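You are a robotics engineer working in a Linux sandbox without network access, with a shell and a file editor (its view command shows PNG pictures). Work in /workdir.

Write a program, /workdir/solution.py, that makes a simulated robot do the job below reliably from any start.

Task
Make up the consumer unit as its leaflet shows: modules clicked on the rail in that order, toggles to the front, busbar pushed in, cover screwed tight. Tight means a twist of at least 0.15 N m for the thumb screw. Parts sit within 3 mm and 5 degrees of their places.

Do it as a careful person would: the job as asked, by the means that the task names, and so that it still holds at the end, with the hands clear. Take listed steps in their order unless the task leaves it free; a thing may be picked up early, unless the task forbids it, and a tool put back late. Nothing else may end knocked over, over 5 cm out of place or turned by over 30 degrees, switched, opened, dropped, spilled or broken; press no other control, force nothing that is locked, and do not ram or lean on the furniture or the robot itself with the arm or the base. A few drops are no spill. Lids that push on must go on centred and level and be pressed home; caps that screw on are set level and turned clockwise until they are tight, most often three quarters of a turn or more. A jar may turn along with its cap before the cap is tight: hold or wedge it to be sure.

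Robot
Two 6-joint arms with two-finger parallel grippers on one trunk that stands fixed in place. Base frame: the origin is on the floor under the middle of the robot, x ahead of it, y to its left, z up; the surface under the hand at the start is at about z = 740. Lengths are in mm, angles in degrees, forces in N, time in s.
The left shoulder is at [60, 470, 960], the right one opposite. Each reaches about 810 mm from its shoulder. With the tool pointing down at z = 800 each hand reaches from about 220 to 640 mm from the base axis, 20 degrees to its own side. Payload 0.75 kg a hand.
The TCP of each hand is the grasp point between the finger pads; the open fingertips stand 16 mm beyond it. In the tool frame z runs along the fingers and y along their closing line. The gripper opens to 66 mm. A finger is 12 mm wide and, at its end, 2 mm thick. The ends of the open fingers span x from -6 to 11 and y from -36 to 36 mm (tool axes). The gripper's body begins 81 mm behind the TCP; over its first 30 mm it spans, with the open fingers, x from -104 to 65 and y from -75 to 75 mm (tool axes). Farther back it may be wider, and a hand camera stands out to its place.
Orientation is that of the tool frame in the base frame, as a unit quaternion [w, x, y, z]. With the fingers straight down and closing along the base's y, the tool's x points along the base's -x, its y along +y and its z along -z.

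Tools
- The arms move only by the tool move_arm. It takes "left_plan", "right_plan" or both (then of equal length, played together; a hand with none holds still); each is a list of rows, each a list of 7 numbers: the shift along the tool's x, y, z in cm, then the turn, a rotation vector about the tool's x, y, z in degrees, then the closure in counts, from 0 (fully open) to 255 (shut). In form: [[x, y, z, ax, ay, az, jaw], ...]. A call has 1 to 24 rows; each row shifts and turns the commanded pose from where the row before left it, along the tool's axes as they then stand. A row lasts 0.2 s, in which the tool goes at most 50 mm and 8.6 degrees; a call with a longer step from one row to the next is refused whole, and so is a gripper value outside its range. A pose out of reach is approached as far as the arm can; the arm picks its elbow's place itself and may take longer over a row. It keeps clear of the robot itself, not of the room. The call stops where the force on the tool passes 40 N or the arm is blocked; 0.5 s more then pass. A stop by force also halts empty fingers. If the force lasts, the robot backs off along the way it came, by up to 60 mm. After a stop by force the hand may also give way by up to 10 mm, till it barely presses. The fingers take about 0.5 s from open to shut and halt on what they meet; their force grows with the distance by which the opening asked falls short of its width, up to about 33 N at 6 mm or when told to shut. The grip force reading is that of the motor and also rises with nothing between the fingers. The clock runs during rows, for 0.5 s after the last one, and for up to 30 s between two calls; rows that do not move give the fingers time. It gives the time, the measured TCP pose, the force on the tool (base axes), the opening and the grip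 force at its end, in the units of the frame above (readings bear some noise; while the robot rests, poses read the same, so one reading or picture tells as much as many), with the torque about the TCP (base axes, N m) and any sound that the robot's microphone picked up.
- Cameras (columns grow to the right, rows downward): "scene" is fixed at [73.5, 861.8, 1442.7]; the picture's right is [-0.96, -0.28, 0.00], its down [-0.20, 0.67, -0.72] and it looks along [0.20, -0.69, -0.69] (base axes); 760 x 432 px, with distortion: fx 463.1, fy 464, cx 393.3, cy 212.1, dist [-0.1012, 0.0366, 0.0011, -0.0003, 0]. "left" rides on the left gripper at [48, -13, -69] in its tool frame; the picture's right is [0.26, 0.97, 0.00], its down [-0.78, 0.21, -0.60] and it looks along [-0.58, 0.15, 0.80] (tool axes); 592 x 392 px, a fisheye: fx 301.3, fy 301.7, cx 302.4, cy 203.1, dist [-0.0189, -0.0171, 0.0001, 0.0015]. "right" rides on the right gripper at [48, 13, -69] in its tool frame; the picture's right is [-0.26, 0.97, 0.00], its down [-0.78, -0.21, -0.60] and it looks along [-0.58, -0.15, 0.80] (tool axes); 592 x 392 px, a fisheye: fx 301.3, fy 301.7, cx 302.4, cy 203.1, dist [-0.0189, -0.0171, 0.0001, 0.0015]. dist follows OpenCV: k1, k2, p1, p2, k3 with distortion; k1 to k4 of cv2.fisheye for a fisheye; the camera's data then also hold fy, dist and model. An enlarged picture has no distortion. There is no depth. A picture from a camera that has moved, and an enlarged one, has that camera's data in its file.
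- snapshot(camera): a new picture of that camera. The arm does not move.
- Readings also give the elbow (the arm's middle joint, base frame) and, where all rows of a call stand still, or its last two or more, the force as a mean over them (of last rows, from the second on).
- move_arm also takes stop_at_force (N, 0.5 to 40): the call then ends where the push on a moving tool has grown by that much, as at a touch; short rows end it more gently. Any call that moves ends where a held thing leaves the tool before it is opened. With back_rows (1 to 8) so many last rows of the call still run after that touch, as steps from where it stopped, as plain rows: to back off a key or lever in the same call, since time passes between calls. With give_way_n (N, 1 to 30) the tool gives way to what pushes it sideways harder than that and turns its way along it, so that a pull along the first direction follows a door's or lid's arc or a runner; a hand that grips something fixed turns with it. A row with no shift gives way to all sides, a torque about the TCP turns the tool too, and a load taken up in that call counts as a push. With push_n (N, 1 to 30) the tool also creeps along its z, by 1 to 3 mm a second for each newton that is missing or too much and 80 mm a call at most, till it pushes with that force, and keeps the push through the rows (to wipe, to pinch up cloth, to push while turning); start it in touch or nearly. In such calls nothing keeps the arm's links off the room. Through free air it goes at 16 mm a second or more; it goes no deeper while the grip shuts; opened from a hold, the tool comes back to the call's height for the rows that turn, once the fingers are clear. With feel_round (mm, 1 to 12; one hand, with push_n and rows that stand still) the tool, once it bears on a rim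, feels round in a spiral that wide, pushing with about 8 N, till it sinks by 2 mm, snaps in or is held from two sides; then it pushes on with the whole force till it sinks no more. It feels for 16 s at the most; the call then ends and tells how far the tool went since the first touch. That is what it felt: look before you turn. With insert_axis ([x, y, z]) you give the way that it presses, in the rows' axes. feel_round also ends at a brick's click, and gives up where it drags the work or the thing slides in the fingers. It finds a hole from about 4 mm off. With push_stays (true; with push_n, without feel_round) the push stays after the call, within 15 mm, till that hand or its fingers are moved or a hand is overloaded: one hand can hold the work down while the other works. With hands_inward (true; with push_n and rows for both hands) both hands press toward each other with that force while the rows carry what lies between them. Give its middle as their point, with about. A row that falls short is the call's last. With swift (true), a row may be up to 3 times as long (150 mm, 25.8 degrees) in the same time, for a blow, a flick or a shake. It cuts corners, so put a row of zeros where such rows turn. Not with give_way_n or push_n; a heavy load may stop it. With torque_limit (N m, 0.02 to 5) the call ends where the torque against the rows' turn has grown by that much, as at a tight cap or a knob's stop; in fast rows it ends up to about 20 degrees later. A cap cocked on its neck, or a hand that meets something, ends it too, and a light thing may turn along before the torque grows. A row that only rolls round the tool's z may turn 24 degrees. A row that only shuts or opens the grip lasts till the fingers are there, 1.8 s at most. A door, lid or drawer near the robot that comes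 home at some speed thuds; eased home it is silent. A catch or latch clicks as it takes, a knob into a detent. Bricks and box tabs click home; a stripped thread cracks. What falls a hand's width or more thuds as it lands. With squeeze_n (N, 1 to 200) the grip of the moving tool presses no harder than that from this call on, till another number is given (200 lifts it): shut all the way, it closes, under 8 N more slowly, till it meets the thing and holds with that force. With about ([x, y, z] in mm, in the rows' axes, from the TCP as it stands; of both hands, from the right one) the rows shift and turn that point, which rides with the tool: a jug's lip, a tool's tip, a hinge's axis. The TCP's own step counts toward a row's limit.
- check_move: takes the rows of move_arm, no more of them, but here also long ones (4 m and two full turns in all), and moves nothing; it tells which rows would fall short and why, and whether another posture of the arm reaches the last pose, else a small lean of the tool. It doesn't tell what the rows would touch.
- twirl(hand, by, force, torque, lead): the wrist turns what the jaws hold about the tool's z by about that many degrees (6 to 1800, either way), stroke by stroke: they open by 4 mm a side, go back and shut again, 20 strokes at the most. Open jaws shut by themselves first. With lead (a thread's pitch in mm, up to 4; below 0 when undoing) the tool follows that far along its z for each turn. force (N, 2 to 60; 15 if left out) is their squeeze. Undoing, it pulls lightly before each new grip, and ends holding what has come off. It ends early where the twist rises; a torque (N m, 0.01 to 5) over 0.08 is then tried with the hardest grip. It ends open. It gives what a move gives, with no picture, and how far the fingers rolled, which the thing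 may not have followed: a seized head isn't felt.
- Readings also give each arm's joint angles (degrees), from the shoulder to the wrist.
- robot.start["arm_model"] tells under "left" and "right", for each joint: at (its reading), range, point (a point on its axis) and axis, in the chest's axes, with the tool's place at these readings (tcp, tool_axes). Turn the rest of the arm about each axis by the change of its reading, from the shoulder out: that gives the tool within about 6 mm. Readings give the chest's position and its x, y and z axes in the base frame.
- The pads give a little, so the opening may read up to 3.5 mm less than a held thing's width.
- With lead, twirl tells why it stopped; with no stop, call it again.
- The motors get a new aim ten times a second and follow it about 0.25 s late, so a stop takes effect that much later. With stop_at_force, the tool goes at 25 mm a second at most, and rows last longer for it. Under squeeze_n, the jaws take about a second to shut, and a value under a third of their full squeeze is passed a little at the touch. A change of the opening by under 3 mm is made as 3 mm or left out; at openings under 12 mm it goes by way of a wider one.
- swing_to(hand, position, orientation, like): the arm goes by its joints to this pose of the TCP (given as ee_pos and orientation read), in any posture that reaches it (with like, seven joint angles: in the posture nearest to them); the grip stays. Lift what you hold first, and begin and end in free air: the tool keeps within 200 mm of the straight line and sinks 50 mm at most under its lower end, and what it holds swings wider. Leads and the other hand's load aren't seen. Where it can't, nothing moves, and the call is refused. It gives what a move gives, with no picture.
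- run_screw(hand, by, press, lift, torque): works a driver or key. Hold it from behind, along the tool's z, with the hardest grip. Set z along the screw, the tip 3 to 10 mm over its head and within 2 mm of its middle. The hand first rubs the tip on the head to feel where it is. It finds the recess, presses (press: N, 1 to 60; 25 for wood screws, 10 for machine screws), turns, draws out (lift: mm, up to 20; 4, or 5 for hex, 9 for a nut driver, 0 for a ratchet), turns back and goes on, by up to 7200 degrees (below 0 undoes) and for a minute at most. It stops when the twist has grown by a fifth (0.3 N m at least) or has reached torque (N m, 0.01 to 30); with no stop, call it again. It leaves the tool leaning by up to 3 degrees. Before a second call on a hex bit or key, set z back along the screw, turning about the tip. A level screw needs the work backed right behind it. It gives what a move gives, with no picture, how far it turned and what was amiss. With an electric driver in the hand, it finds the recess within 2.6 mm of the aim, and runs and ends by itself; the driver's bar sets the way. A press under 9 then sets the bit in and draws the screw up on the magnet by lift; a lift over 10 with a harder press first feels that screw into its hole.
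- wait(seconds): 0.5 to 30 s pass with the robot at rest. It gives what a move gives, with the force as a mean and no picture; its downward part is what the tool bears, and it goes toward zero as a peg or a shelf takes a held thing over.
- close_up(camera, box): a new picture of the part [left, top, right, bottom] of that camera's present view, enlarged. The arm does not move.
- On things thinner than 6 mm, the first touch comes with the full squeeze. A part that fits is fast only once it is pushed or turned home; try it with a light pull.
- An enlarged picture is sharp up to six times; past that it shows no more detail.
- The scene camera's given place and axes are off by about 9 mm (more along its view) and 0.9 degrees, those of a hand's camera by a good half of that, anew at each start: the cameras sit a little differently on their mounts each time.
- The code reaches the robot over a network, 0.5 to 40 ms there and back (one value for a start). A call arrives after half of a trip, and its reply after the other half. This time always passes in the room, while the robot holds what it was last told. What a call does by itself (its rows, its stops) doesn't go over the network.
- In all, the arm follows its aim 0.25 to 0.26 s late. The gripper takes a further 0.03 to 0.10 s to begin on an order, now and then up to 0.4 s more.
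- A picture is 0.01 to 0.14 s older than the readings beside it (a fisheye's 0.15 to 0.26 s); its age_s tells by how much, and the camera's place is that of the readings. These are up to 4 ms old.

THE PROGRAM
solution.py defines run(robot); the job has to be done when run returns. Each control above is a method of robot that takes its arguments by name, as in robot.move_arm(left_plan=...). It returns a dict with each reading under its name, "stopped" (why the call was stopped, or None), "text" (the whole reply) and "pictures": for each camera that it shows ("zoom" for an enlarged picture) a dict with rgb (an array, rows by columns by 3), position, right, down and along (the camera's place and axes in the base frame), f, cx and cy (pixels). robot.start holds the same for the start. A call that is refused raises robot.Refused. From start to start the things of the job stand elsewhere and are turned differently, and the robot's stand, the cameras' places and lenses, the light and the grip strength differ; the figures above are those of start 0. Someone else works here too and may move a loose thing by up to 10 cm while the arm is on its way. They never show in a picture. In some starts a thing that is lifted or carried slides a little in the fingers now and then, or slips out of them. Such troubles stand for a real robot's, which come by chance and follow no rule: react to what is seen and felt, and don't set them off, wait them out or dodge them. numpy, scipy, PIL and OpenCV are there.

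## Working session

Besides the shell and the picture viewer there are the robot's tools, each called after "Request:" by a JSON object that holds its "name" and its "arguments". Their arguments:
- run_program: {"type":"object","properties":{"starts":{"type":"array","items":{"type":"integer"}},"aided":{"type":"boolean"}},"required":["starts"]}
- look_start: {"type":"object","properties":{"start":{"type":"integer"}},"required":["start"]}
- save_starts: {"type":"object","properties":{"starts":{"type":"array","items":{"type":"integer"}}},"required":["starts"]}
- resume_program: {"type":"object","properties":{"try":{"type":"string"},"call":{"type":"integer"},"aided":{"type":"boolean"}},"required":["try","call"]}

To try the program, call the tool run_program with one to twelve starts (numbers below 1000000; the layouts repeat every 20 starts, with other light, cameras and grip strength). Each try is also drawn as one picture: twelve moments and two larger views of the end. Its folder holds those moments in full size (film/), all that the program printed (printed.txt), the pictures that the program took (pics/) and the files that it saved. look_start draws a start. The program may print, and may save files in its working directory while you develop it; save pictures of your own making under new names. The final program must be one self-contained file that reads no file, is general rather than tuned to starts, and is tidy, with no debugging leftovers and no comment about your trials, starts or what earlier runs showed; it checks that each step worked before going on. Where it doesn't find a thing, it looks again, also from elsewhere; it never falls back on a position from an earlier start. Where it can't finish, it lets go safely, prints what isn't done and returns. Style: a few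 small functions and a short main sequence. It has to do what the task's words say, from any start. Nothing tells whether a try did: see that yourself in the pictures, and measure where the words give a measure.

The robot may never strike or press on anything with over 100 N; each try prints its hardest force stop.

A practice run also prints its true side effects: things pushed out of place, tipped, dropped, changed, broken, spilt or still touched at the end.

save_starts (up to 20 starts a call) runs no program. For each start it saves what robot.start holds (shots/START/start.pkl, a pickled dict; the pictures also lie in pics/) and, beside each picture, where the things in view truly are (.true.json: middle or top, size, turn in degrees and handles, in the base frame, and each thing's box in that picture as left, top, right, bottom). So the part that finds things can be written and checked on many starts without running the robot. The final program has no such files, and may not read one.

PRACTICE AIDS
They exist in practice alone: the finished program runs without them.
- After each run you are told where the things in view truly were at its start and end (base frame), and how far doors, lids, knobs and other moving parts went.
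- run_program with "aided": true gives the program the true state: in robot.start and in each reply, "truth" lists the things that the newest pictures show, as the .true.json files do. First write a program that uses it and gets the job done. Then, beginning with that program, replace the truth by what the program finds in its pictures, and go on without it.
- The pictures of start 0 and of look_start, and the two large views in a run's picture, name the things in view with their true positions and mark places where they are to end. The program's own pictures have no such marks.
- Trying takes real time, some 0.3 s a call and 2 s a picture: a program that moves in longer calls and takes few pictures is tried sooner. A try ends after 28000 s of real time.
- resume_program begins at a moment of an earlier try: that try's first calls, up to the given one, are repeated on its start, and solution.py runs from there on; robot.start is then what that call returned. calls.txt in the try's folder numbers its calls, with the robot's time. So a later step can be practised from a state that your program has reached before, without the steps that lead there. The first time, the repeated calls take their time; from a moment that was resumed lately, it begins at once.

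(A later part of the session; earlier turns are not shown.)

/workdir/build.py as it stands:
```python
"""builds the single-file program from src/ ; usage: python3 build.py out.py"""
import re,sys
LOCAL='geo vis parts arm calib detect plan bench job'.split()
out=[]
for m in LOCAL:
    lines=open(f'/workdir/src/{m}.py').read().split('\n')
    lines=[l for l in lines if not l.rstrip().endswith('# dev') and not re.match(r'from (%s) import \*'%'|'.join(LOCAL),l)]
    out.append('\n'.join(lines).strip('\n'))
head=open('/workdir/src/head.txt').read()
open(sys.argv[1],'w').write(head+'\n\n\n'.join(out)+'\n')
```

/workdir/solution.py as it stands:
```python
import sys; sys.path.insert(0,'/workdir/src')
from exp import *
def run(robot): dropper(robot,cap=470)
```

Request:
{"name": "run_program", "arguments": {"starts": [229,234,220,223,226,238], "aided": true}}

```text
start 229: the program ran to its end; ended at 477 s after 254 calls; force stops 0; side effects: none; picture: runs/049_start229/film.png
truly, at the start (base frame, mm): consumer unit middle [398.0, 268.0, 779.0], turned -92.0 degrees; comb busbar middle [529.0, 301.0, 756.0], turned -83.0 degrees; unit cover middle [419.0, 553.0, 778.0], turned -92.0 degrees; red main switch middle [569.0, -60.0, 766.0], turned -2.0 degrees; black trip switch middle [513.0, 74.0, 785.0], turned -92.0 degrees; blue breaker middle [491.0, -36.0, 785.0], turned -92.0 degrees; yellow breaker middle [487.0, -130.0, 785.0], turned -92.0 degrees; blue breaker middle [354.0, -80.0, 785.0], turned -92.0 degrees; green breaker middle [493.0, 14.0, 785.0], turned -92.0 degrees; yellow breaker middle [361.0, 90.0, 785.0], turned -92.0 degrees; green breaker middle [356.0, -30.0, 785.0], turned -92.0 degrees; blank module middle [489.0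, -85.0, 781.0], turned -92.0 degrees; thumb screw middle [540.0, 188.0, 765.0], turned -92.0 degrees; thumb screw middle [538.0, 135.0, 765.0], turned -92.0 degrees; consumer unit kit board middle [428.0, 267.0, 751.0], turned -92.0 degrees; consumer unit leaflet middle [742.0, 269.0, 873.0], turned -90.0 degrees
truly, at the end (base frame, mm): consumer unit middle [398.0, 268.0, 779.0], turned -92.0 degrees; comb busbar middle [282.0, 15.0, 756.0], turned -92.0 degrees; unit cover middle [399.0, 269.0, 800.0], turned -92.0 degrees; red main switch middle [569.0, -60.0, 766.0], turned -2.0 degrees; black trip switch middle [513.0, 73.0, 785.0], turned -92.0 degrees; blue breaker middle [491.0, -36.0, 785.0], turned -92.0 degrees; yellow breaker middle [487.0, -130.0, 785.0], turned -92.0 degrees; blue breaker middle [354.0, -80.0, 785.0], turned -92.0 degrees; green breaker middle [493.0, 14.0, 785.0], turned -92.0 degrees; yellow breaker middle [361.0, 90.0, 785.0], turned -92.0 degrees; green breaker middle [356.0, -30.0, 785.0], turned -92.0 degrees; blank module middle [489.0, -85.0, 781.0], turned -92.0 degrees; thumb screw middle [540.0, 188.0, 765.0], turned -92.0 degrees; thumb screw middle [517.0, 111.0, 761.0], turned -108.0 degrees; consumer unit kit board middle [428.0, 267.0, 751.0], turned -92.0 degrees; consumer unit leaflet middle [742.0, 269.0, 873.0], turned -90.0 degrees
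truly, parts that move: brown mailer right inner wall turns from 90 (shut) to 0 (open) degrees: 0 at the start, 0 to 0 on the way, 0 at the end
Trouble: the left arm was stopped: stopped in row 9 (left hand): the held thing left the tool; the commanded pose is now the measured one.
Trouble: the fingers missed the busbar part.
CAP

start 234: the program ran to its end; ended at 471 s after 202 calls; force stops 0; side effects: none; picture: runs/049_start234/film.png
truly, at the start (base frame, mm): consumer unit middle [356.0, 166.0, 779.0], turned -89.0 degrees; comb busbar middle [505.0, 199.0, 756.0], turned -89.0 degrees; unit cover middle [360.0, 451.0, 778.0], turned -89.0 degrees; red main switch middle [465.0, -22.0, 785.0], turned -89.0 degrees; black trip switch middle [331.0, -75.0, 785.0], turned -89.0 degrees; blue breaker middle [467.0, -132.0, 785.0], turned -89.0 degrees; yellow breaker middle [469.0, -227.0, 785.0], turned -89.0 degrees; blue breaker middle [333.0, -185.0, 785.0], turned -89.0 degrees; green breaker middle [466.0, -82.0, 785.0], turned -89.0 degrees; yellow breaker middle [330.0, -15.0, 785.0], turned -89.0 degrees; green breaker middle [332.0, -135.0, 785.0], turned -89.0 degrees; blank module middle [468.0, -182.0, 781.0], turned -89.0 degrees; thumb screw middle [502.0, 94.0, 765.0], turned -89.0 degrees; thumb screw middle [504.0, 9.0, 760.0], turned 170.0 degrees; consumer unit kit board middle [386.0, 166.0, 751.0], turned -89.0 degrees
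truly, at the end (base frame, mm): consumer unit middle [356.0, 166.0, 779.0], turned -89.0 degrees; comb busbar middle [505.0, 199.0, 756.0], turned -89.0 degrees; unit cover middle [357.0, 165.0, 800.0], turned -89.0 degrees; red main switch middle [465.0, -22.0, 785.0], turned -89.0 degrees; black trip switch middle [331.0, -75.0, 785.0], turned -89.0 degrees; blue breaker middle [467.0, -132.0, 785.0], turned -89.0 degrees; yellow breaker middle [265.0, -57.0, 785.0], turned -178.0 degrees; blue breaker middle [333.0, -185.0, 785.0], turned -89.0 degrees; green breaker middle [466.0, -82.0, 785.0], turned -89.0 degrees; yellow breaker middle [330.0, -15.0, 785.0], turned -89.0 degrees; green breaker middle [332.0, -135.0, 785.0], turned -89.0 degrees; blank module middle [284.0, 24.0, 781.0], turned -88.0 degrees; thumb screw middle [485.0, 144.0, 763.0], turned -90.0 degrees; thumb screw middle [504.0, 10.0, 761.0], turned 79.0 degrees; wax tin middle [480.0, 785.0, 749.0], turned -90.0 degrees
truly, parts that move: brown mailer right inner wall turns from 90 (shut) to 0 (open) degrees: 0 at the start, 0 to 0 on the way, 0 at the end
Trouble: the screw part is not where it was.
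Trouble: the screw part is not where it was.
Trouble: the screw part is not where it was.
CAP

start 220: the program ran to its end; ended at 476 s after 221 calls; force stops 0; side effects: none; picture: runs/049_start220/film.png
truly, at the start (base frame, mm): consumer unit middle [303.0, 163.0, 779.0], turned -91.0 degrees; comb busbar middle [453.0, 191.0, 756.0], turned -91.0 degrees; unit cover middle [316.0, 448.0, 778.0], turned -91.0 degrees; red main switch middle [406.0, -28.0, 785.0], turned -91.0 degrees; black trip switch middle [270.0, -77.0, 785.0], turned -91.0 degrees; blue breaker middle [404.0, -138.0, 785.0], turned -91.0 degrees; yellow breaker middle [403.0, -233.0, 785.0], turned -91.0 degrees; blue breaker middle [269.0, -187.0, 785.0], turned -91.0 degrees; green breaker middle [405.0, -88.0, 785.0], turned -91.0 degrees; yellow breaker middle [271.0, -17.0, 785.0], turned -91.0 degrees; green breaker middle [269.0, -137.0, 785.0], turned -91.0 degrees; blank module middle [404.0, -188.0, 781.0], turned -91.0 degrees; thumb screw middle [447.0, 86.0, 765.0], turned -91.0 degrees; thumb screw middle [471.0, 35.0, 760.0], turned -124.0 degrees; consumer unit kit board middle [333.0, 163.0, 751.0], turned -91.0 degrees; consumer unit leaflet middle [648.0, 110.0, 873.0], turned -89.0 degrees
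truly, at the end (base frame, mm): consumer unit middle [303.0, 163.0, 779.0], turned -91.0 degrees; comb busbar middle [453.0, 191.0, 756.0], turned -91.0 degrees; unit cover middle [299.0, 164.0, 800.0], turned -91.0 degrees; red main switch middle [406.0, -28.0, 785.0], turned -91.0 degrees; black trip switch middle [270.0, -77.0, 785.0], turned -91.0 degrees; blue breaker middle [404.0, -138.0, 785.0], turned -91.0 degrees; yellow breaker middle [403.0, -233.0, 785.0], turned -91.0 degrees; blue breaker middle [294.0, 20.0, 785.0], turned -91.0 degrees; green breaker middle [405.0, -88.0, 785.0], turned -91.0 degrees; yellow breaker middle [271.0, -17.0, 785.0], turned -91.0 degrees; green breaker middle [453.0, 459.0, 785.0], turned -150.0 degrees; blank module middle [404.0, -188.0, 781.0], turned -91.0 degrees; thumb screw middle [426.0, 9.0, 763.0], turned -92.0 degrees; thumb screw middle [470.0, 35.0, 760.0], turned 147.0 degrees; consumer unit kit board middle [333.0, 163.0, 751.0], turned -91.0 degrees; wax tin middle [430.0, 785.0, 749.0], turned -90.0 degrees
truly, parts that move: brown mailer right inner wall turns from 90 (shut) to 0 (open) degrees: 0 at the start, 0 to 0 on the way, 0 at the end
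Trouble: the fingers missed the screw part.
CAP

start 223: the program ran to its end; ended at 451 s after 223 calls; force stops 0; side effects: none; picture: runs/049_start223/film.png
truly, at the start (base frame, mm): consumer unit middle [333.0, 316.0, 779.0], turned -90.0 degrees; comb busbar middle [463.0, 350.0, 756.0], turned -90.0 degrees; unit cover middle [322.0, 604.0, 778.0], turned -90.0 degrees; red main switch middle [420.0, 129.0, 785.0], turned -90.0 degrees; black trip switch middle [285.0, 79.0, 785.0], turned -90.0 degrees; blue breaker middle [420.0, 19.0, 785.0], turned -90.0 degrees; yellow breaker middle [421.0, -76.0, 785.0], turned -90.0 degrees; blue breaker middle [285.0, -31.0, 785.0], turned -90.0 degrees; green breaker middle [420.0, 69.0, 785.0], turned -90.0 degrees; yellow breaker middle [285.0, 139.0, 785.0], turned -90.0 degrees; green breaker middle [285.0, 19.0, 785.0], turned -90.0 degrees; blank module middle [420.0, -31.0, 781.0], turned -90.0 degrees; thumb screw middle [459.0, 245.0, 765.0], turned -90.0 degrees; thumb screw middle [459.0, 192.0, 765.0], turned -90.0 degrees; consumer unit kit board middle [344.0, 319.0, 751.0], turned -90.0 degrees; consumer unit leaflet middle [622.0, 383.0, 873.0], turned -89.0 degrees
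truly, at the end (base frame, mm): consumer unit middle [333.0, 316.0, 779.0], turned -90.0 degrees; comb busbar middle [463.0, 350.0, 756.0], turned -90.0 degrees; unit cover middle [335.0, 316.0, 800.0], turned -90.0 degrees; red main switch middle [420.0, 129.0, 785.0], turned -90.0 degrees; black trip switch middle [285.0, 79.0, 785.0], turned -90.0 degrees; blue breaker middle [420.0, 19.0, 785.0], turned -90.0 degrees; yellow breaker middle [421.0, -76.0, 785.0], turned -90.0 degrees; blue breaker middle [286.0, -31.0, 785.0], turned -90.0 degrees; green breaker middle [420.0, 69.0, 785.0], turned -90.0 degrees; yellow breaker middle [285.0, 139.0, 785.0], turned -90.0 degrees; green breaker middle [285.0, 19.0, 785.0], turned -90.0 degrees; blank module middle [421.0, -31.0, 781.0], turned -90.0 degrees; thumb screw middle [509.0, 391.0, 751.0], turned -109.0 degrees; thumb screw middle [417.0, 721.0, 761.0], turned 60.0 degrees; wax tin middle [430.0, 935.0, 749.0], turned -90.0 degrees; yellow carton middle [465.0, 1015.0, 749.0], turned -84.0 degrees

start 226: the program ran to its end; ended at 391 s after 234 calls; force stops 0; side effects: ways screw0 is still touched; picture: runs/049_start226/film.png
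truly, at the start (base frame, mm): consumer unit middle [298.0, 120.0, 779.0], turned -90.0 degrees; comb busbar middle [448.0, 150.0, 756.0], turned -90.0 degrees; unit cover middle [308.0, 405.0, 778.0], turned -90.0 degrees; red main switch middle [317.0, -286.0, 767.0], turned -65.0 degrees; black trip switch middle [268.0, -120.0, 785.0], turned -90.0 degrees; blue breaker middle [403.0, -180.0, 785.0], turned -90.0 degrees; yellow breaker middle [403.0, -275.0, 785.0], turned -90.0 degrees; blue breaker middle [268.0, -230.0, 785.0], turned -90.0 degrees; green breaker middle [403.0, -130.0, 785.0], turned -90.0 degrees; yellow breaker middle [268.0, -60.0, 785.0], turned -90.0 degrees; green breaker middle [268.0, -180.0, 785.0], turned -90.0 degrees; blank module middle [403.0, -230.0, 781.0], turned -90.0 degrees; thumb screw middle [443.0, 45.0, 765.0], turned -90.0 degrees; thumb screw middle [443.0, -8.0, 765.0], turned -90.0 degrees; consumer unit kit board middle [328.0, 120.0, 751.0], turned -90.0 degrees; consumer unit leaflet middle [640.0, 36.0, 873.0], turned -84.0 degrees
truly, at the end (base frame, mm): consumer unit middle [298.0, 120.0, 779.0], turned -90.0 degrees; comb busbar middle [425.0, 139.0, 756.0], turned -90.0 degrees; unit cover middle [299.0, 120.0, 800.0], turned -90.0 degrees; red main switch middle [317.0, -286.0, 767.0], turned -66.0 degrees; black trip switch middle [268.0, -120.0, 785.0], turned -90.0 degrees; blue breaker middle [403.0, -180.0, 785.0], turned -90.0 degrees; yellow breaker middle [403.0, -275.0, 785.0], turned -90.0 degrees; blue breaker middle [268.0, -230.0, 785.0], turned -90.0 degrees; green breaker middle [403.0, -130.0, 785.0], turned -90.0 degrees; yellow breaker middle [268.0, -60.0, 785.0], turned -90.0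 degrees; green breaker middle [268.0, -180.0, 785.0], turned -90.0 degrees; blank module middle [403.0, -230.0, 781.0], turned -90.0 degrees; thumb screw middle [419.0, 69.0, 1003.0], turned -90.0 degrees; thumb screw middle [443.0, -8.0, 765.0], turned -90.0 degrees; consumer unit leaflet middle [640.0, 36.0, 873.0], turned -84.0 degrees; consumer unit kit board middle [328.0, 120.0, 751.0], turned -90.0 degrees
truly, parts that move: brown mailer right inner wall turns from 90 (shut) to 0 (open) degrees: 0 at the start, 0 to 0 on the way, 0 at the end
Trouble: the fingers missed the busbar part.
Trouble: the busbar part is not where it was.
Trouble: a place is out of the left arm's reach.
Trouble: a place is out of the left arm's reach.
Trouble: a place is out of the left arm's reach.
Trouble: a place is out of the left arm's reach.
Trouble: a place is out of the left arm's reach.
Trouble: a place is out of the left arm's reach.
Trouble: a place is out of the left arm's reach.
Trouble: a place is out of the left arm's reach.
Trouble: a place is out of the left arm's reach.
Trouble: a place is out of the left arm's reach.
Trouble: a place is out of the left arm's reach.
Trouble: a place is out of the left arm's reach.
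Trouble: a place is out of the left arm's reach.
NOT DONE there was too much trouble

start 238: the program ran to its end; ended at 471 s after 235 calls; force stops 0; side effects: none; picture: runs/049_start238/film.png
truly, at the start (base frame, mm): consumer unit middle [337.0, 132.0, 779.0], turned -91.0 degrees; comb busbar middle [486.0, 184.0, 756.0], turned 69.0 degrees; unit cover middle [352.0, 417.0, 778.0], turned -91.0 degrees; red main switch middle [440.0, -60.0, 785.0], turned -91.0 degrees; black trip switch middle [304.0, -108.0, 785.0], turned -91.0 degrees; blue breaker middle [438.0, -170.0, 785.0], turned -91.0 degrees; yellow breaker middle [437.0, -265.0, 785.0], turned -91.0 degrees; blue breaker middle [302.0, -218.0, 785.0], turned -91.0 degrees; green breaker middle [439.0, -120.0, 785.0], turned -91.0 degrees; yellow breaker middle [305.0, -48.0, 785.0], turned -91.0 degrees; green breaker middle [303.0, -168.0, 785.0], turned -91.0 degrees; blank module middle [437.0, -220.0, 781.0], turned -91.0 degrees; thumb screw middle [481.0, 55.0, 765.0], turned -91.0 degrees; thumb screw middle [481.0, 2.0, 765.0], turned -91.0 degrees; consumer unit kit board middle [367.0, 131.0, 751.0], turned -91.0 degrees; consumer unit leaflet middle [675.0, 169.0, 873.0], turned -85.0 degrees
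truly, at the end (base frame, mm): consumer unit middle [337.0, 132.0, 779.0], turned -91.0 degrees; comb busbar middle [486.0, 184.0, 756.0], turned 69.0 degrees; unit cover middle [325.0, 134.0, 800.0], turned -91.0 degrees; red main switch middle [440.0, -60.0, 785.0], turned -91.0 degrees; black trip switch middle [304.0, -108.0, 785.0], turned -91.0 degrees; blue breaker middle [438.0, -170.0, 785.0], turned -91.0 degrees; yellow breaker middle [437.0, -265.0, 785.0], turned -91.0 degrees; blue breaker middle [302.0, -218.0, 785.0], turned -91.0 degrees; green breaker middle [439.0, -120.0, 785.0], turned -91.0 degrees; yellow breaker middle [305.0, -48.0, 785.0], turned -91.0 degrees; green breaker middle [303.0, -168.0, 785.0], turned -91.0 degrees; blank module middle [437.0, -220.0, 781.0], turned -91.0 degrees; thumb screw middle [455.0, 193.0, 761.0], turned 175.0 degrees; thumb screw middle [335.0, 333.0, 763.0], turned -89.0 degrees; consumer unit leaflet middle [675.0, 169.0, 873.0], turned -85.0 degrees; consumer unit kit board middle [367.0, 131.0, 751.0], turned -91.0 degrees
truly, parts that move: brown mailer right inner wall turns from 90 (shut) to 0 (open) degrees: 0 at the start, 0 to 0 on the way, 0 at the end
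Trouble: a place is out of the left arm's reach.
Trouble: a place is out of the left arm's reach.
Trouble: a place is out of the left arm's reach.
Trouble: a place is out of the left arm's reach.
Trouble: a place is out of the left arm's reach.
Trouble: a place is out of the left arm's reach.
Trouble: a place is out of the left arm's reach.
Trouble: a place is out of the left arm's reach.
CAP
```

```bash
cd /workdir; python3 build.py solution.py; for n in 229 234 220 223 226 238; do echo "== $n"; sed -n '/TAKE/,$p' runs/049_start$n/dev.log | grep -v "^  refi\|^ bear\|^ off\|grip vs\|settled\|held cover\|offsets\|^cal" | cut -c1-190 | awk '!s[$0]++' | head -62; done
```

```text
== 229
TAKE busbar left [526.17 301.55 748.68  -0.    -0.   -82.49] tool z [ 0. -0. -1.] (13.5, 19, 3.0, True) t 83.6
  held busbar 0.85 [-1.51 -0.14  0.56  0.35 -0.13 -0.88] w 13.0 3
FETCHED busbar t 126.8
DROP busbar (-40, 113, 30) t 129.5
found busbar busbar 0.8 0.93 [510.73 310.63 748.68   0.     0.   -86.83]
FOUND True [-46.07 114.06   7.15] [-0.  0.  1.] [('comb busbar', [514.0, 306.0, 756.0], -87.0)]
TAKE busbar left [510.73 310.63 748.68   0.     0.   -86.83] tool z [-0.  0. -1.] (40, 48, 14, False) t 143.1
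TROUBLE the left arm was stopped: stopped in row 9 (left hand): the held thing left the tool; the commanded pose is now the measured one 169.0
found busbar busbar 0.8 0.95 [511.22 309.09 748.68  -0.     0.   -95.45]
TAKE busbar left [511.22 309.09 748.68  -0.     0.   -95.45] tool z [-0. -0. -1.] (40, 48, 14, False) t 179.6
  MISS 0.0
TROUBLE the fingers missed the busbar part 222.4
found unit unit 0.8 0.94 [401.25 268.72 748.68   0.    -0.   -91.85]
found cover cover 0.8 0.95 [419.97 553.43 748.68   0.     0.   -92.02]
found busbar busbar 0.8 0.97 [548.25 404.73 748.68   0.    -0.   -94.92]
found screw screw 0.8 0.90 [542.67 135.18 750.68   0.    -0.   -10.39]
found screw screw 0.8 0.90 [ 544.15  188.79  750.68    0.      0.   -142.9 ]
TAKE busbar left [548.25 404.73 748.68   0.    -0.   -94.92] tool z [ 0.  0. -1.] (13.5, 42, 0.0, True) t 250.1
  held busbar 0.93 [-0.93  0.5   0.61 -0.86  1.14 -0.47] w 13.0 12
FETCHED busbar t 279.9
DROP busbar (-30, 111, 30) t 283.4
found busbar busbar 0.8 0.96 [514.9  294.91 748.68   0.     0.   -84.37]
FOUND True [-30.48 117.61   7.15] [0. 0. 1.] [('comb busbar', [518.0, 295.0, 756.0], -85.0)]
TAKE busbar left [514.9  294.91 748.68   0.     0.   -84.37] tool z [-0.  0. -1.] (13.5, 19, 12, False) t 297.6
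  held busbar 0.83 [-1.64 -0.15  0.17 -0.25 -0.8   0.1 ] w 13.0 15
 put down [ 240.  -137.9    0.7    0.     0.     0. ] 10.242528007826182
TAKE busbar left [282.43  33.48 748.68   0.     0.   -91.86] tool z [-0.  0. -1.] (13.5, 42, 0.0, True) t 337.8
  MISS 22.9
  held busbar 0.94 [-0.89  0.13 -0.05  0.31 -0.45 -0.28] w 13.0 19
FETCHED busbar t 358.8
 put down [ 260.  -137.9    0.7    0.     0.     0. ] 0.06596485918079008
TAKE cover left [419.97 553.43 748.68   0.     0.   -92.02] tool z [-0.  0. -1.] (11.5, 30, 0, True) t 369.9
 cover [-1.11 -0.01 -1.53 -0.37  0.28  0.26]
TAKE screw left [542.67 135.18 750.68   0.    -0.   124.61] tool z [ 0.15 -0.21 -0.97] (22.6, 36, 1.0, np.True_) t 411.7
  held screw 0.80 [-1.53 -0.28  0.6   0.41 -0.24  0.12] w 21.6 36
  took (22.6, 36, 1.0, np.True_) w 21.6
FETCHED screw t 427.8
DROP screw (145, 115, 45) t 430.8
found screw screw 0.72 0.93 [537.58 188.09 760.25   0.     0.    74.6 ]
FOUND True [ 77.25 138.65  26.23] [0. 0. 1.] [('thumb screw', [540.0, 188.0, 765.0], -92.0), ('thumb screw', [517.0, 111.0, 761.0], -108.0)]
TAKE screw left [537.58 188.09 760.25   0.     0.   149.6 ] tool z [-0.  0. -1.] (22.6, 36, 0.0, np.True_) t 444.3
CAP
== 234
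TAKE cover left [350.24 457.2  747.95  -0.     0.   -87.76] tool z [-0. -0. -1.] (11.5, 30, 0, True) t 81.5
 cover [-0.76 -1.52 -0.68 -0.91 -0.44 -0.24]
TAKE screw left [499.86 103.3  749.95   0.    -0.   143.18] tool z [ 0.  0. -1.] (22.6, 36, 0.0, np.True_) t 148.8
  held screw 0.85 [ 1.42  0.08  1.46 -0.18  0.4   0.56] w 21.6 17
  took (22.6, 36, 0.0, np.True_) w 21.6
FETCHED screw t 163.2
DROP screw (20, 125, 45) t 167.1
found unit unit 0.8 0.88 [352.63 171.3  747.95  -0.     0.   -87.48]
found screw screw 0.72 0.74 [598.33 223.04 826.64  65.59 -74.33 -30.46]
FOUND True [-27.89 241.17  76.95] [ 0.89 -0.45 -0.12] [('thumb screw', [485.0, 144.0, 763.0], -90.0), ('thumb screw', [504.0, 10.0, 761.0], 79.0)]
TAKE screw left [598.33 223.04 826.64  99.63   5.59 163.11] tool z [ 0.36 -0.62 -0.69] (4, 14, np.int64(14), False) t 224.9
TROUBLE the screw part is not where it was 263.0
found screw screw 0.72 0.79 [ 625.54  118.69  829.98   12.59 -125.99  -88.61]
TAKE screw left [ 625.54  118.69  829.98 -153.06    7.16  179.62] tool z [ 0.59 -0.   -0.81] (22.6, 36, 6.0, False) t 275.8
TROUBLE the screw part is not where it was 309.5
found unit unit 0.8 0.89 [352.56 173.31 747.95   0.     0.   -88.24]
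found screw screw 0 0.65 [ 438.45 -227.27  759.45  -84.81   30.17 -111.71]
ROOM yellow right [ 472.03 -218.01  747.95   -0.      0.    -88.2 ] tool z [-0. -0. -1.] (44.8, 62, 0, True)
  held yellow 0.85 [ 2.2  -0.06 -1.24 -0.01  0.48 -1.12] w 44.2 22
  took (44.8, 62, 0, True) w 44.2
 put down [ 220.  -123.     0.7   -0.    -0.   -90. ] 10.276602821575935
ROOM blank right [ 470.85 -172.9   747.95    0.     -0.    -87.98] tool z [ 0.  0. -1.] (44.8, 62, 0, True)
  held blank 0.92 [ 2.05 -0.19  0.94  0.41  1.   -0.08] w 44.0 25
  took (44.8, 62, 0, True) w 44.0
 put down [ 140.  -103.     0.7    0.     0.    -0. ] 11.857163760074188
TAKE screw right [ 438.45 -227.27  759.45  -89.67  -32.72  -17.45] tool z [-0.25  0.08 -0.97] (13.5, 26, 9, False) t 448.6
TROUBLE the screw part is not where it was 460.0
CAP
== 220
TAKE cover left [317.7  447.21 748.61   0.     0.   -91.19] tool z [-0.  0. -1.] (11.5, 30, 0, True) t 76.5
 cover [ 1.08 -0.58 -0.63 -0.54 -0.19 -0.18]
TAKE screw left [447.44  84.1  750.61   0.     0.   -51.44] tool z [-0.  0. -1.] (22.6, 36, 0.0, np.True_) t 149.5
  held screw 0.92 [ 0.06  0.04  1.05 -0.13 -0.54  0.51] w 21.5 17
  took (22.6, 36, 0.0, np.True_) w 21.5
FETCHED screw t 162.3
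DROP screw (20, 125, 45) t 165.5
found screw screw 0.72 0.76 [441.53 131.13 748.32  -8.24 -25.47  31.09]
FOUND True [ 22.54 132.63  12.8 ] [-0.14 -0.43  0.89] [('thumb screw', [430.0, 137.0, 763.0], -90.0), ('thumb screw', [470.0, 35.0, 760.0], 147.0)]
TAKE screw left [441.53 131.13 748.32  -8.88 -25.25 -16.83] tool z [ 0.19 -0.08 -0.98] (22.6, 36, 1.0, np.True_) t 180.4
  held screw 0.61 [-0.24  0.15 -3.06 -0.02 -7.33  1.13] w 21.5 20
  took (22.6, 36, 1.0, np.True_) w 21.5
FETCHED screw t 226.9
DROP screw (150, 130, 45) t 232.3
found unit unit 0.8 0.85 [299.19 162.21 748.61  -0.     0.   -91.36]
found screw screw 0.72 0.78 [ 289.44 -198.21  760.11   -6.07 -126.16   86.26]
FOUND True [345.88  -1.07  11.5 ] [-1.    0.01 -0.  ] [('thumb screw', [426.0, 9.0, 763.0], -92.0), ('thumb screw', [470.0, 35.0, 760.0], 147.0)]
ROOM blue right [ 267.65 -188.66  748.61   -0.      0.    -91.15] tool z [-0. -0. -1.] (44.8, 62, 0, True)
  held blue 0.84 [-0.78  0.34  0.16 -0.5   0.76 -0.15] w 44.3 23
  took (44.8, 62, 0, True) w 44.3
 put down [140.  -33.    0.7   0.    0.   -0. ] 17.027937966502208
ROOM green left [ 267.83 -138.6   748.61   -0.     -0.    -91.18] tool z [-0.01 -0.37 -0.93] (44.8, 62, 1, False)
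  held green 0.84 [-1.7   0.19  0.02  0.15 -1.88  0.5 ] w 44.3 26
  took (44.8, 62, 1, False) w 44.3
 put down [-300.   117.     0.7   -0.    -0.   -60. ] 10.394292656316177
TAKE screw right [ 289.44 -198.21  760.11  -77.49  -55.75   -1.77] tool z [-0.26  0.01 -0.97] (13.5, 26, 9, False) t 414.5
  MISS 0.0
TROUBLE the fingers missed the screw part 460.7
TAKE screw right [ 288.41 -202.32  760.06    1.73  130.88   89.7 ] tool z [-0.   -0.07 -1.  ] (13.5, 26, 9, False) t 465.4
CAP
== 223
TAKE cover left [321.82 602.96 749.47  -0.    -0.   -89.52] tool z [ 0. -0. -1.] (11.5, 30, 0, True) t 83.8
 cover [ 0.52  0.16 -0.18 -0.26  0.09 -0.01]
TAKE screw left [458.81 193.01 751.47   0.     0.   -19.77] tool z [-0.  0. -1.] (22.6, 36, 0.0, np.True_) t 150.8
  held screw 0.85 [ 0.62  0.29  1.29 -0.43 -0.86 -0.27] w 21.3 17
  took (22.6, 36, 0.0, np.True_) w 21.3
FETCHED screw t 165.6
DROP screw (20, 125, 45) t 169.1
found screw screw 0.8 0.92 [458.39 248.21 763.65   0.    -0.     6.49]
FOUND True [ 70.77 123.74  28.84] [ 0. -0.  1.] [('thumb screw', [459.0, 245.0, 765.0], -90.0), ('thumb screw', [459.0, 297.0, 777.0], -90.0)]
TAKE screw left [458.39 248.21 763.65   0.    -0.   171.49] tool z [ 0.  0. -1.] (22.6, 36, 0.0, np.True_) t 183.3
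  held screw 0.87 [ 0.59  0.26  2.56 -0.5  -0.93  1.02] w 21.3 20
FETCHED screw t 223.6
DROP screw (150, 130, 45) t 226.9
found screw screw 0.8 0.84 [ 466.91  165.38  759.52   63.54   58.75 -116.6 ]
FOUND True [161.16 143.95  11.21] [0.51 0.86 0.08] [('thumb screw', [479.0, 157.0, 761.0], -120.0), ('thumb screw', [459.0, 297.0, 777.0], -90.0)]
TAKE screw left [466.91 165.38 759.52  72.42  49.74  91.84] tool z [ 0.   -0.15 -0.99] (13.5, 26, 9, False) t 240.7
  held screw 0.80 [-2.01 -0.33  1.79  0.82  2.82  0.65] w 10.8 23
  took (13.5, 26, 9, False) w 10.8
 put down [-392.7    99.67   12.2   -44.63   78.16 -150.54] 13.360033569824665
TAKE screw left [ 439.82  712.53  760.97   35.98   88.41 -149.65] tool z [ 0.35 -0.1  -0.93] (4, 14, np.int64(14), False) t 291.9
  held screw 0.72 [-0.82 -0.22  0.76 -0.   -1.55 -0.16] w 3.0 26
  took (4, 14, np.int64(14), False) w 3.0
 put down [-414.67  137.     12.2     0.31   90.    179.61] 13.501608484055689
TAKE screw left [477.41 735.04 760.97  89.93   3.9   94.66] tool z [-0.    0.71 -0.71] (22.6, 36, 3.0, np.True_) t 328.1
  held screw 0.84 [-1.55 -0.09  1.3   0.03 -0.26  0.32] w 21.3 29
  took (22.6, 36, 3.0, np.True_) w 21.3
FETCHED screw t 342.7
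DROP screw (-20, 140, 45) t 347.4
found screw screw 0.72 0.76 [528.79 279.41 751.1   39.87 -80.39  89.02]
FOUND True [ 40.72 179.83   2.25] [ 0.03 -1.    0.04] [('thumb screw', [509.0, 391.0, 751.0], -110.0), ('thumb screw', [515.0, 279.0, 752.0], -90.0)]
TAKE screw left [528.79 279.41 751.1   52.26 -75.2   75.86] tool z [ 0.22 -0.13 -0.97] (4, 14, np.int64(14), False) t 363.5
  held screw 0.78 [ 0.69  0.07  2.61  0.12 -0.1  -0.01] w 3.0 32
 put down [-414.67  137.     12.2     0.31   90.    179.61] 13.56817322808642
TAKE screw left [476.91 736.1  760.97  89.1  -15.38  69.64] tool z [-0.01  0.71 -0.71] (22.6, 36, 3.0, np.True_) t 421.4
  held screw 0.81 [-0.49  0.22  1.88 -0.2   1.25 -0.37] w 21.3 35
FETCHED screw t 437.2
 put down [-407.33   64.3    12.2   -77.72   45.38 -120.55] 0.3437804916931966
DONE 450.5
== 226
TAKE busbar left [445.21 157.54 747.22   0.    -0.   -88.96] tool z [ 0.  0. -1.] (13.5, 42, 0.0, True) t 84.2
  MISS 0.0
TROUBLE the fingers missed the busbar part 145.9
TAKE busbar left [445.19 155.35 747.83  -0.17  -0.31 -89.11] tool z [ 0.01 -0.   -1.  ] (13.5, 42, 0.0, True) t 150.6
TROUBLE the busbar part is not where it was 152.6
found unit unit 0.8 0.95 [300.03 123.98 747.22   0.    -0.   -89.01]
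found cover cover 0.8 0.95 [306.04 409.39 747.22  -0.     0.   -89.24]
found busbar busbar 0.8 0.95 [449.84 253.74 747.22   0.    -0.   -89.74]
found screw screw 0.8 0.93 [446.67  51.66 749.22   0.    -0.    22.96]
found screw screw 0.8 0.90 [447.13  -1.78 749.22   0.    -0.   -12.76]
TAKE busbar left [449.84 253.74 747.22   0.    -0.   -89.74] tool z [ 0.  0. -1.] (13.5, 42, 0.0, True) t 184.7
  held busbar 0.91 [ 0.09 -0.03  0.41  0.82  0.42 -0.  ] w 12.8 8
FETCHED busbar t 216.3
DROP busbar (-40, 113, 30) t 219.7
found busbar busbar 0.8 0.96 [415.52 165.34 747.22   0.    -0.   -81.12]
FOUND True [-40.02 121.04   7.15] [-0. -0.  1.] [('comb busbar', [419.0, 159.0, 756.0], -82.0)]
TAKE busbar left [415.52 165.34 747.22   0.    -0.   -81.12] tool z [ 0.  0. -1.] (13.5, 19, 3.0, True) t 234.5
  held busbar 0.92 [-1.58 -0.05  0.66  0.58 -0.13  0.29] w 12.8 11
FETCHED busbar t 256.9
DROP busbar (-30, 111, 30) t 259.3
found busbar busbar 0.8 0.96 [413.03 153.39 747.22   0.    -0.   -81.29]
FOUND True [-28.1  118.35   7.15] [-0. -0.  1.] [('comb busbar', [416.0, 147.0, 756.0], -82.0)]
TAKE busbar left [413.03 153.39 747.22   0.    -0.   -81.29] tool z [-0.05  0.34 -0.94] (13.5, 19, 7.0, True) t 274.2
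  held busbar 0.88 [-0.13  0.1  -0.15  0.27 -0.    0.12] w 12.8 14
FETCHED busbar t 296.7
 put down [-20.   92.1   0.7   0.    0.   -0. ] 0.10091834367851124
TAKE cover left [306.04 409.39 747.22  -0.     0.   -89.24] tool z [-0. -0. -1.] (11.5, 30, 0, True) t 309.1
 cover [-1.49 -1.36 -0.87 -0.31  0.01  0.09]
TAKE screw left [446.67  51.66 749.22   0.    -0.   127.96] tool z [ 0.  0. -1.] (22.6, 36, 0.0, np.True_) t 346.5
  held screw 0.92 [ 0.75  0.18  2.04 -0.3  -0.7   0.58] w 21.4 31
  took (22.6, 36, 0.0, np.True_) w 21.4
FETCHED screw t 361.2
TROUBLE a place is out of the left arm's reach 361.2
FETCHED screw t 363.6
TROUBLE a place is out of the left arm's reach 363.6
FETCHED screw t 366.0
TROUBLE a place is out of the left arm's reach 366.0
FETCHED screw t 368.5
TROUBLE a place is out of the left arm's reach 368.5
FETCHED screw t 370.9
TROUBLE a place is out of the left arm's reach 370.9
FETCHED screw t 373.8
TROUBLE a place is out of the left arm's reach 373.8
FETCHED screw t 376.2
TROUBLE a place is out of the left arm's reach 376.2
FETCHED screw t 378.5
TROUBLE a place is out of the left arm's reach 378.5
FETCHED screw t 381.0
TROUBLE a place is out of the left arm's reach 381.0
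FETCHED screw t 383.4
TROUBLE a place is out of the left arm's reach 383.4
FETCHED screw t 385.8
TROUBLE a place is out of the left arm's reach 385.8
FETCHED screw t 388.2
TROUBLE a place is out of the left arm's reach 388.2
FETCHED screw t 390.5
TROUBLE a place is out of the left arm's reach 390.5
FAILED there was too much trouble
== 238
TAKE cover left [355.28 418.44 748.77   0.     0.   -90.4 ] tool z [-0.  0. -1.] (11.5, 30, 0, True) t 76.2
 cover [-2.96 -2.71 -1.2  -0.65 -0.45  0.31]
TAKE screw left [486.61  55.98 750.77   0.     0.   152.91] tool z [ 0.23 -0.12 -0.97] (22.6, 36, 1.0, np.True_) t 137.7
  held screw 0.78 [-1.43  0.21 -0.45 -0.46 -0.55 -0.01] w 21.4 17
  took (22.6, 36, 1.0, np.True_) w 21.4
FETCHED screw t 150.2
DROP screw (145, 115, 45) t 154.1
found screw screw 0.72 0.75 [483.56   4.86 760.6    0.    -0.    99.23]
FOUND True [130.76 142.68  26.5 ] [ 0. -0.  1.] [('thumb screw', [452.0, -14.0, 763.0], -90.0), ('thumb screw', [481.0, 2.0, 765.0], -91.0)]
TAKE screw left [483.56   4.86 760.6    0.    -0.   129.23] tool z [ 0.16 -0.2  -0.97] (22.6, 36, 1.0, np.True_) t 169.4
  held screw 0.77 [-1.03  0.43  0.15 -1.11 -0.44  0.87] w 21.4 20
FETCHED screw t 217.3
DROP screw (-200, 0, 45) t 224.3
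found unit unit 0.8 0.88 [341.14 135.57 748.77   0.     0.   -89.59]
found screw screw 0.72 0.77 [ 447.18    2.56  760.27 -112.42  -51.55 -151.62]
FOUND True [138.9   91.36  11.5 ] [ 0.35 -0.94 -0.  ] [('thumb screw', [428.0, -5.0, 761.0], 110.0), ('thumb screw', [335.0, 333.0, 763.0], -89.0)]
TAKE screw right [447.18   2.56 760.27 -27.27 -91.48 -69.1 ] tool z [-0.09  0.24 -0.97] (13.5, 26, 9, False) t 291.7
  held screw 0.75 [ -3.3    0.62   7.13   0.91 -14.78  -0.72] w 14.9 23
  took (13.5, 26, 9, False) w 14.9
 put down [ 212.7  -125.67   12.2    38.04  -81.67   19.95] 51.77979229725052
TAKE screw left [ 244.85  -80.06  760.27   31.07 -110.97   91.9 ] tool z [ 0. -0. -1.] (4, 14, np.int64(14), False) t 356.3
  held screw 0.74 [ 1.02  0.08  0.51 -0.03  0.72 -0.32] w 2.8 26
  took (4, 14, np.int64(14), False) w 2.8
 put down [-145.33  137.     12.2    -9.62  -89.63  -12.25] 13.66713155975845
TAKE screw left [511.33 275.15 760.27 -36.77 104.57 129.26] tool z [-0.01 -0.71 -0.71] (22.6, 36, 3.0, np.True_) t 399.0
  held screw 0.75 [-3.21 -0.07 -1.49  0.05 -1.34  0.3 ] w 21.4 29
  took (22.6, 36, 3.0, np.True_) w 21.4
FETCHED screw t 414.5
DROP screw (0, 118, 45) t 417.9
found screw screw 0.8 0.85 [460.3  209.83 760.27  89.22 -11.99  79.7 ]
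FOUND True [-58.81 118.3   11.5 ] [ 1.   -0.09  0.  ] [('thumb screw', [455.0, 193.0, 761.0], 175.0), ('thumb screw', [335.0, 333.0, 763.0], -89.0)]
TAKE screw left [460.3  209.83 760.27  76.54 -53.61  -5.01] tool z [-0.5  -0.22 -0.84] (4, 14, np.int64(14), False) t 434.0
TROUBLE a place is out of the left arm's reach 446.1
TROUBLE a place is out of the left arm's reach 449.5
TROUBLE a place is out of the left arm's reach 452.5
TROUBLE a place is out of the left arm's reach 455.5
TROUBLE a place is out of the left arm's reach 458.6
TROUBLE a place is out of the left arm's reach 461.6
TROUBLE a place is out of the left arm's reach 464.6
TROUBLE a place is out of the left arm's reach 467.6
CAP
```

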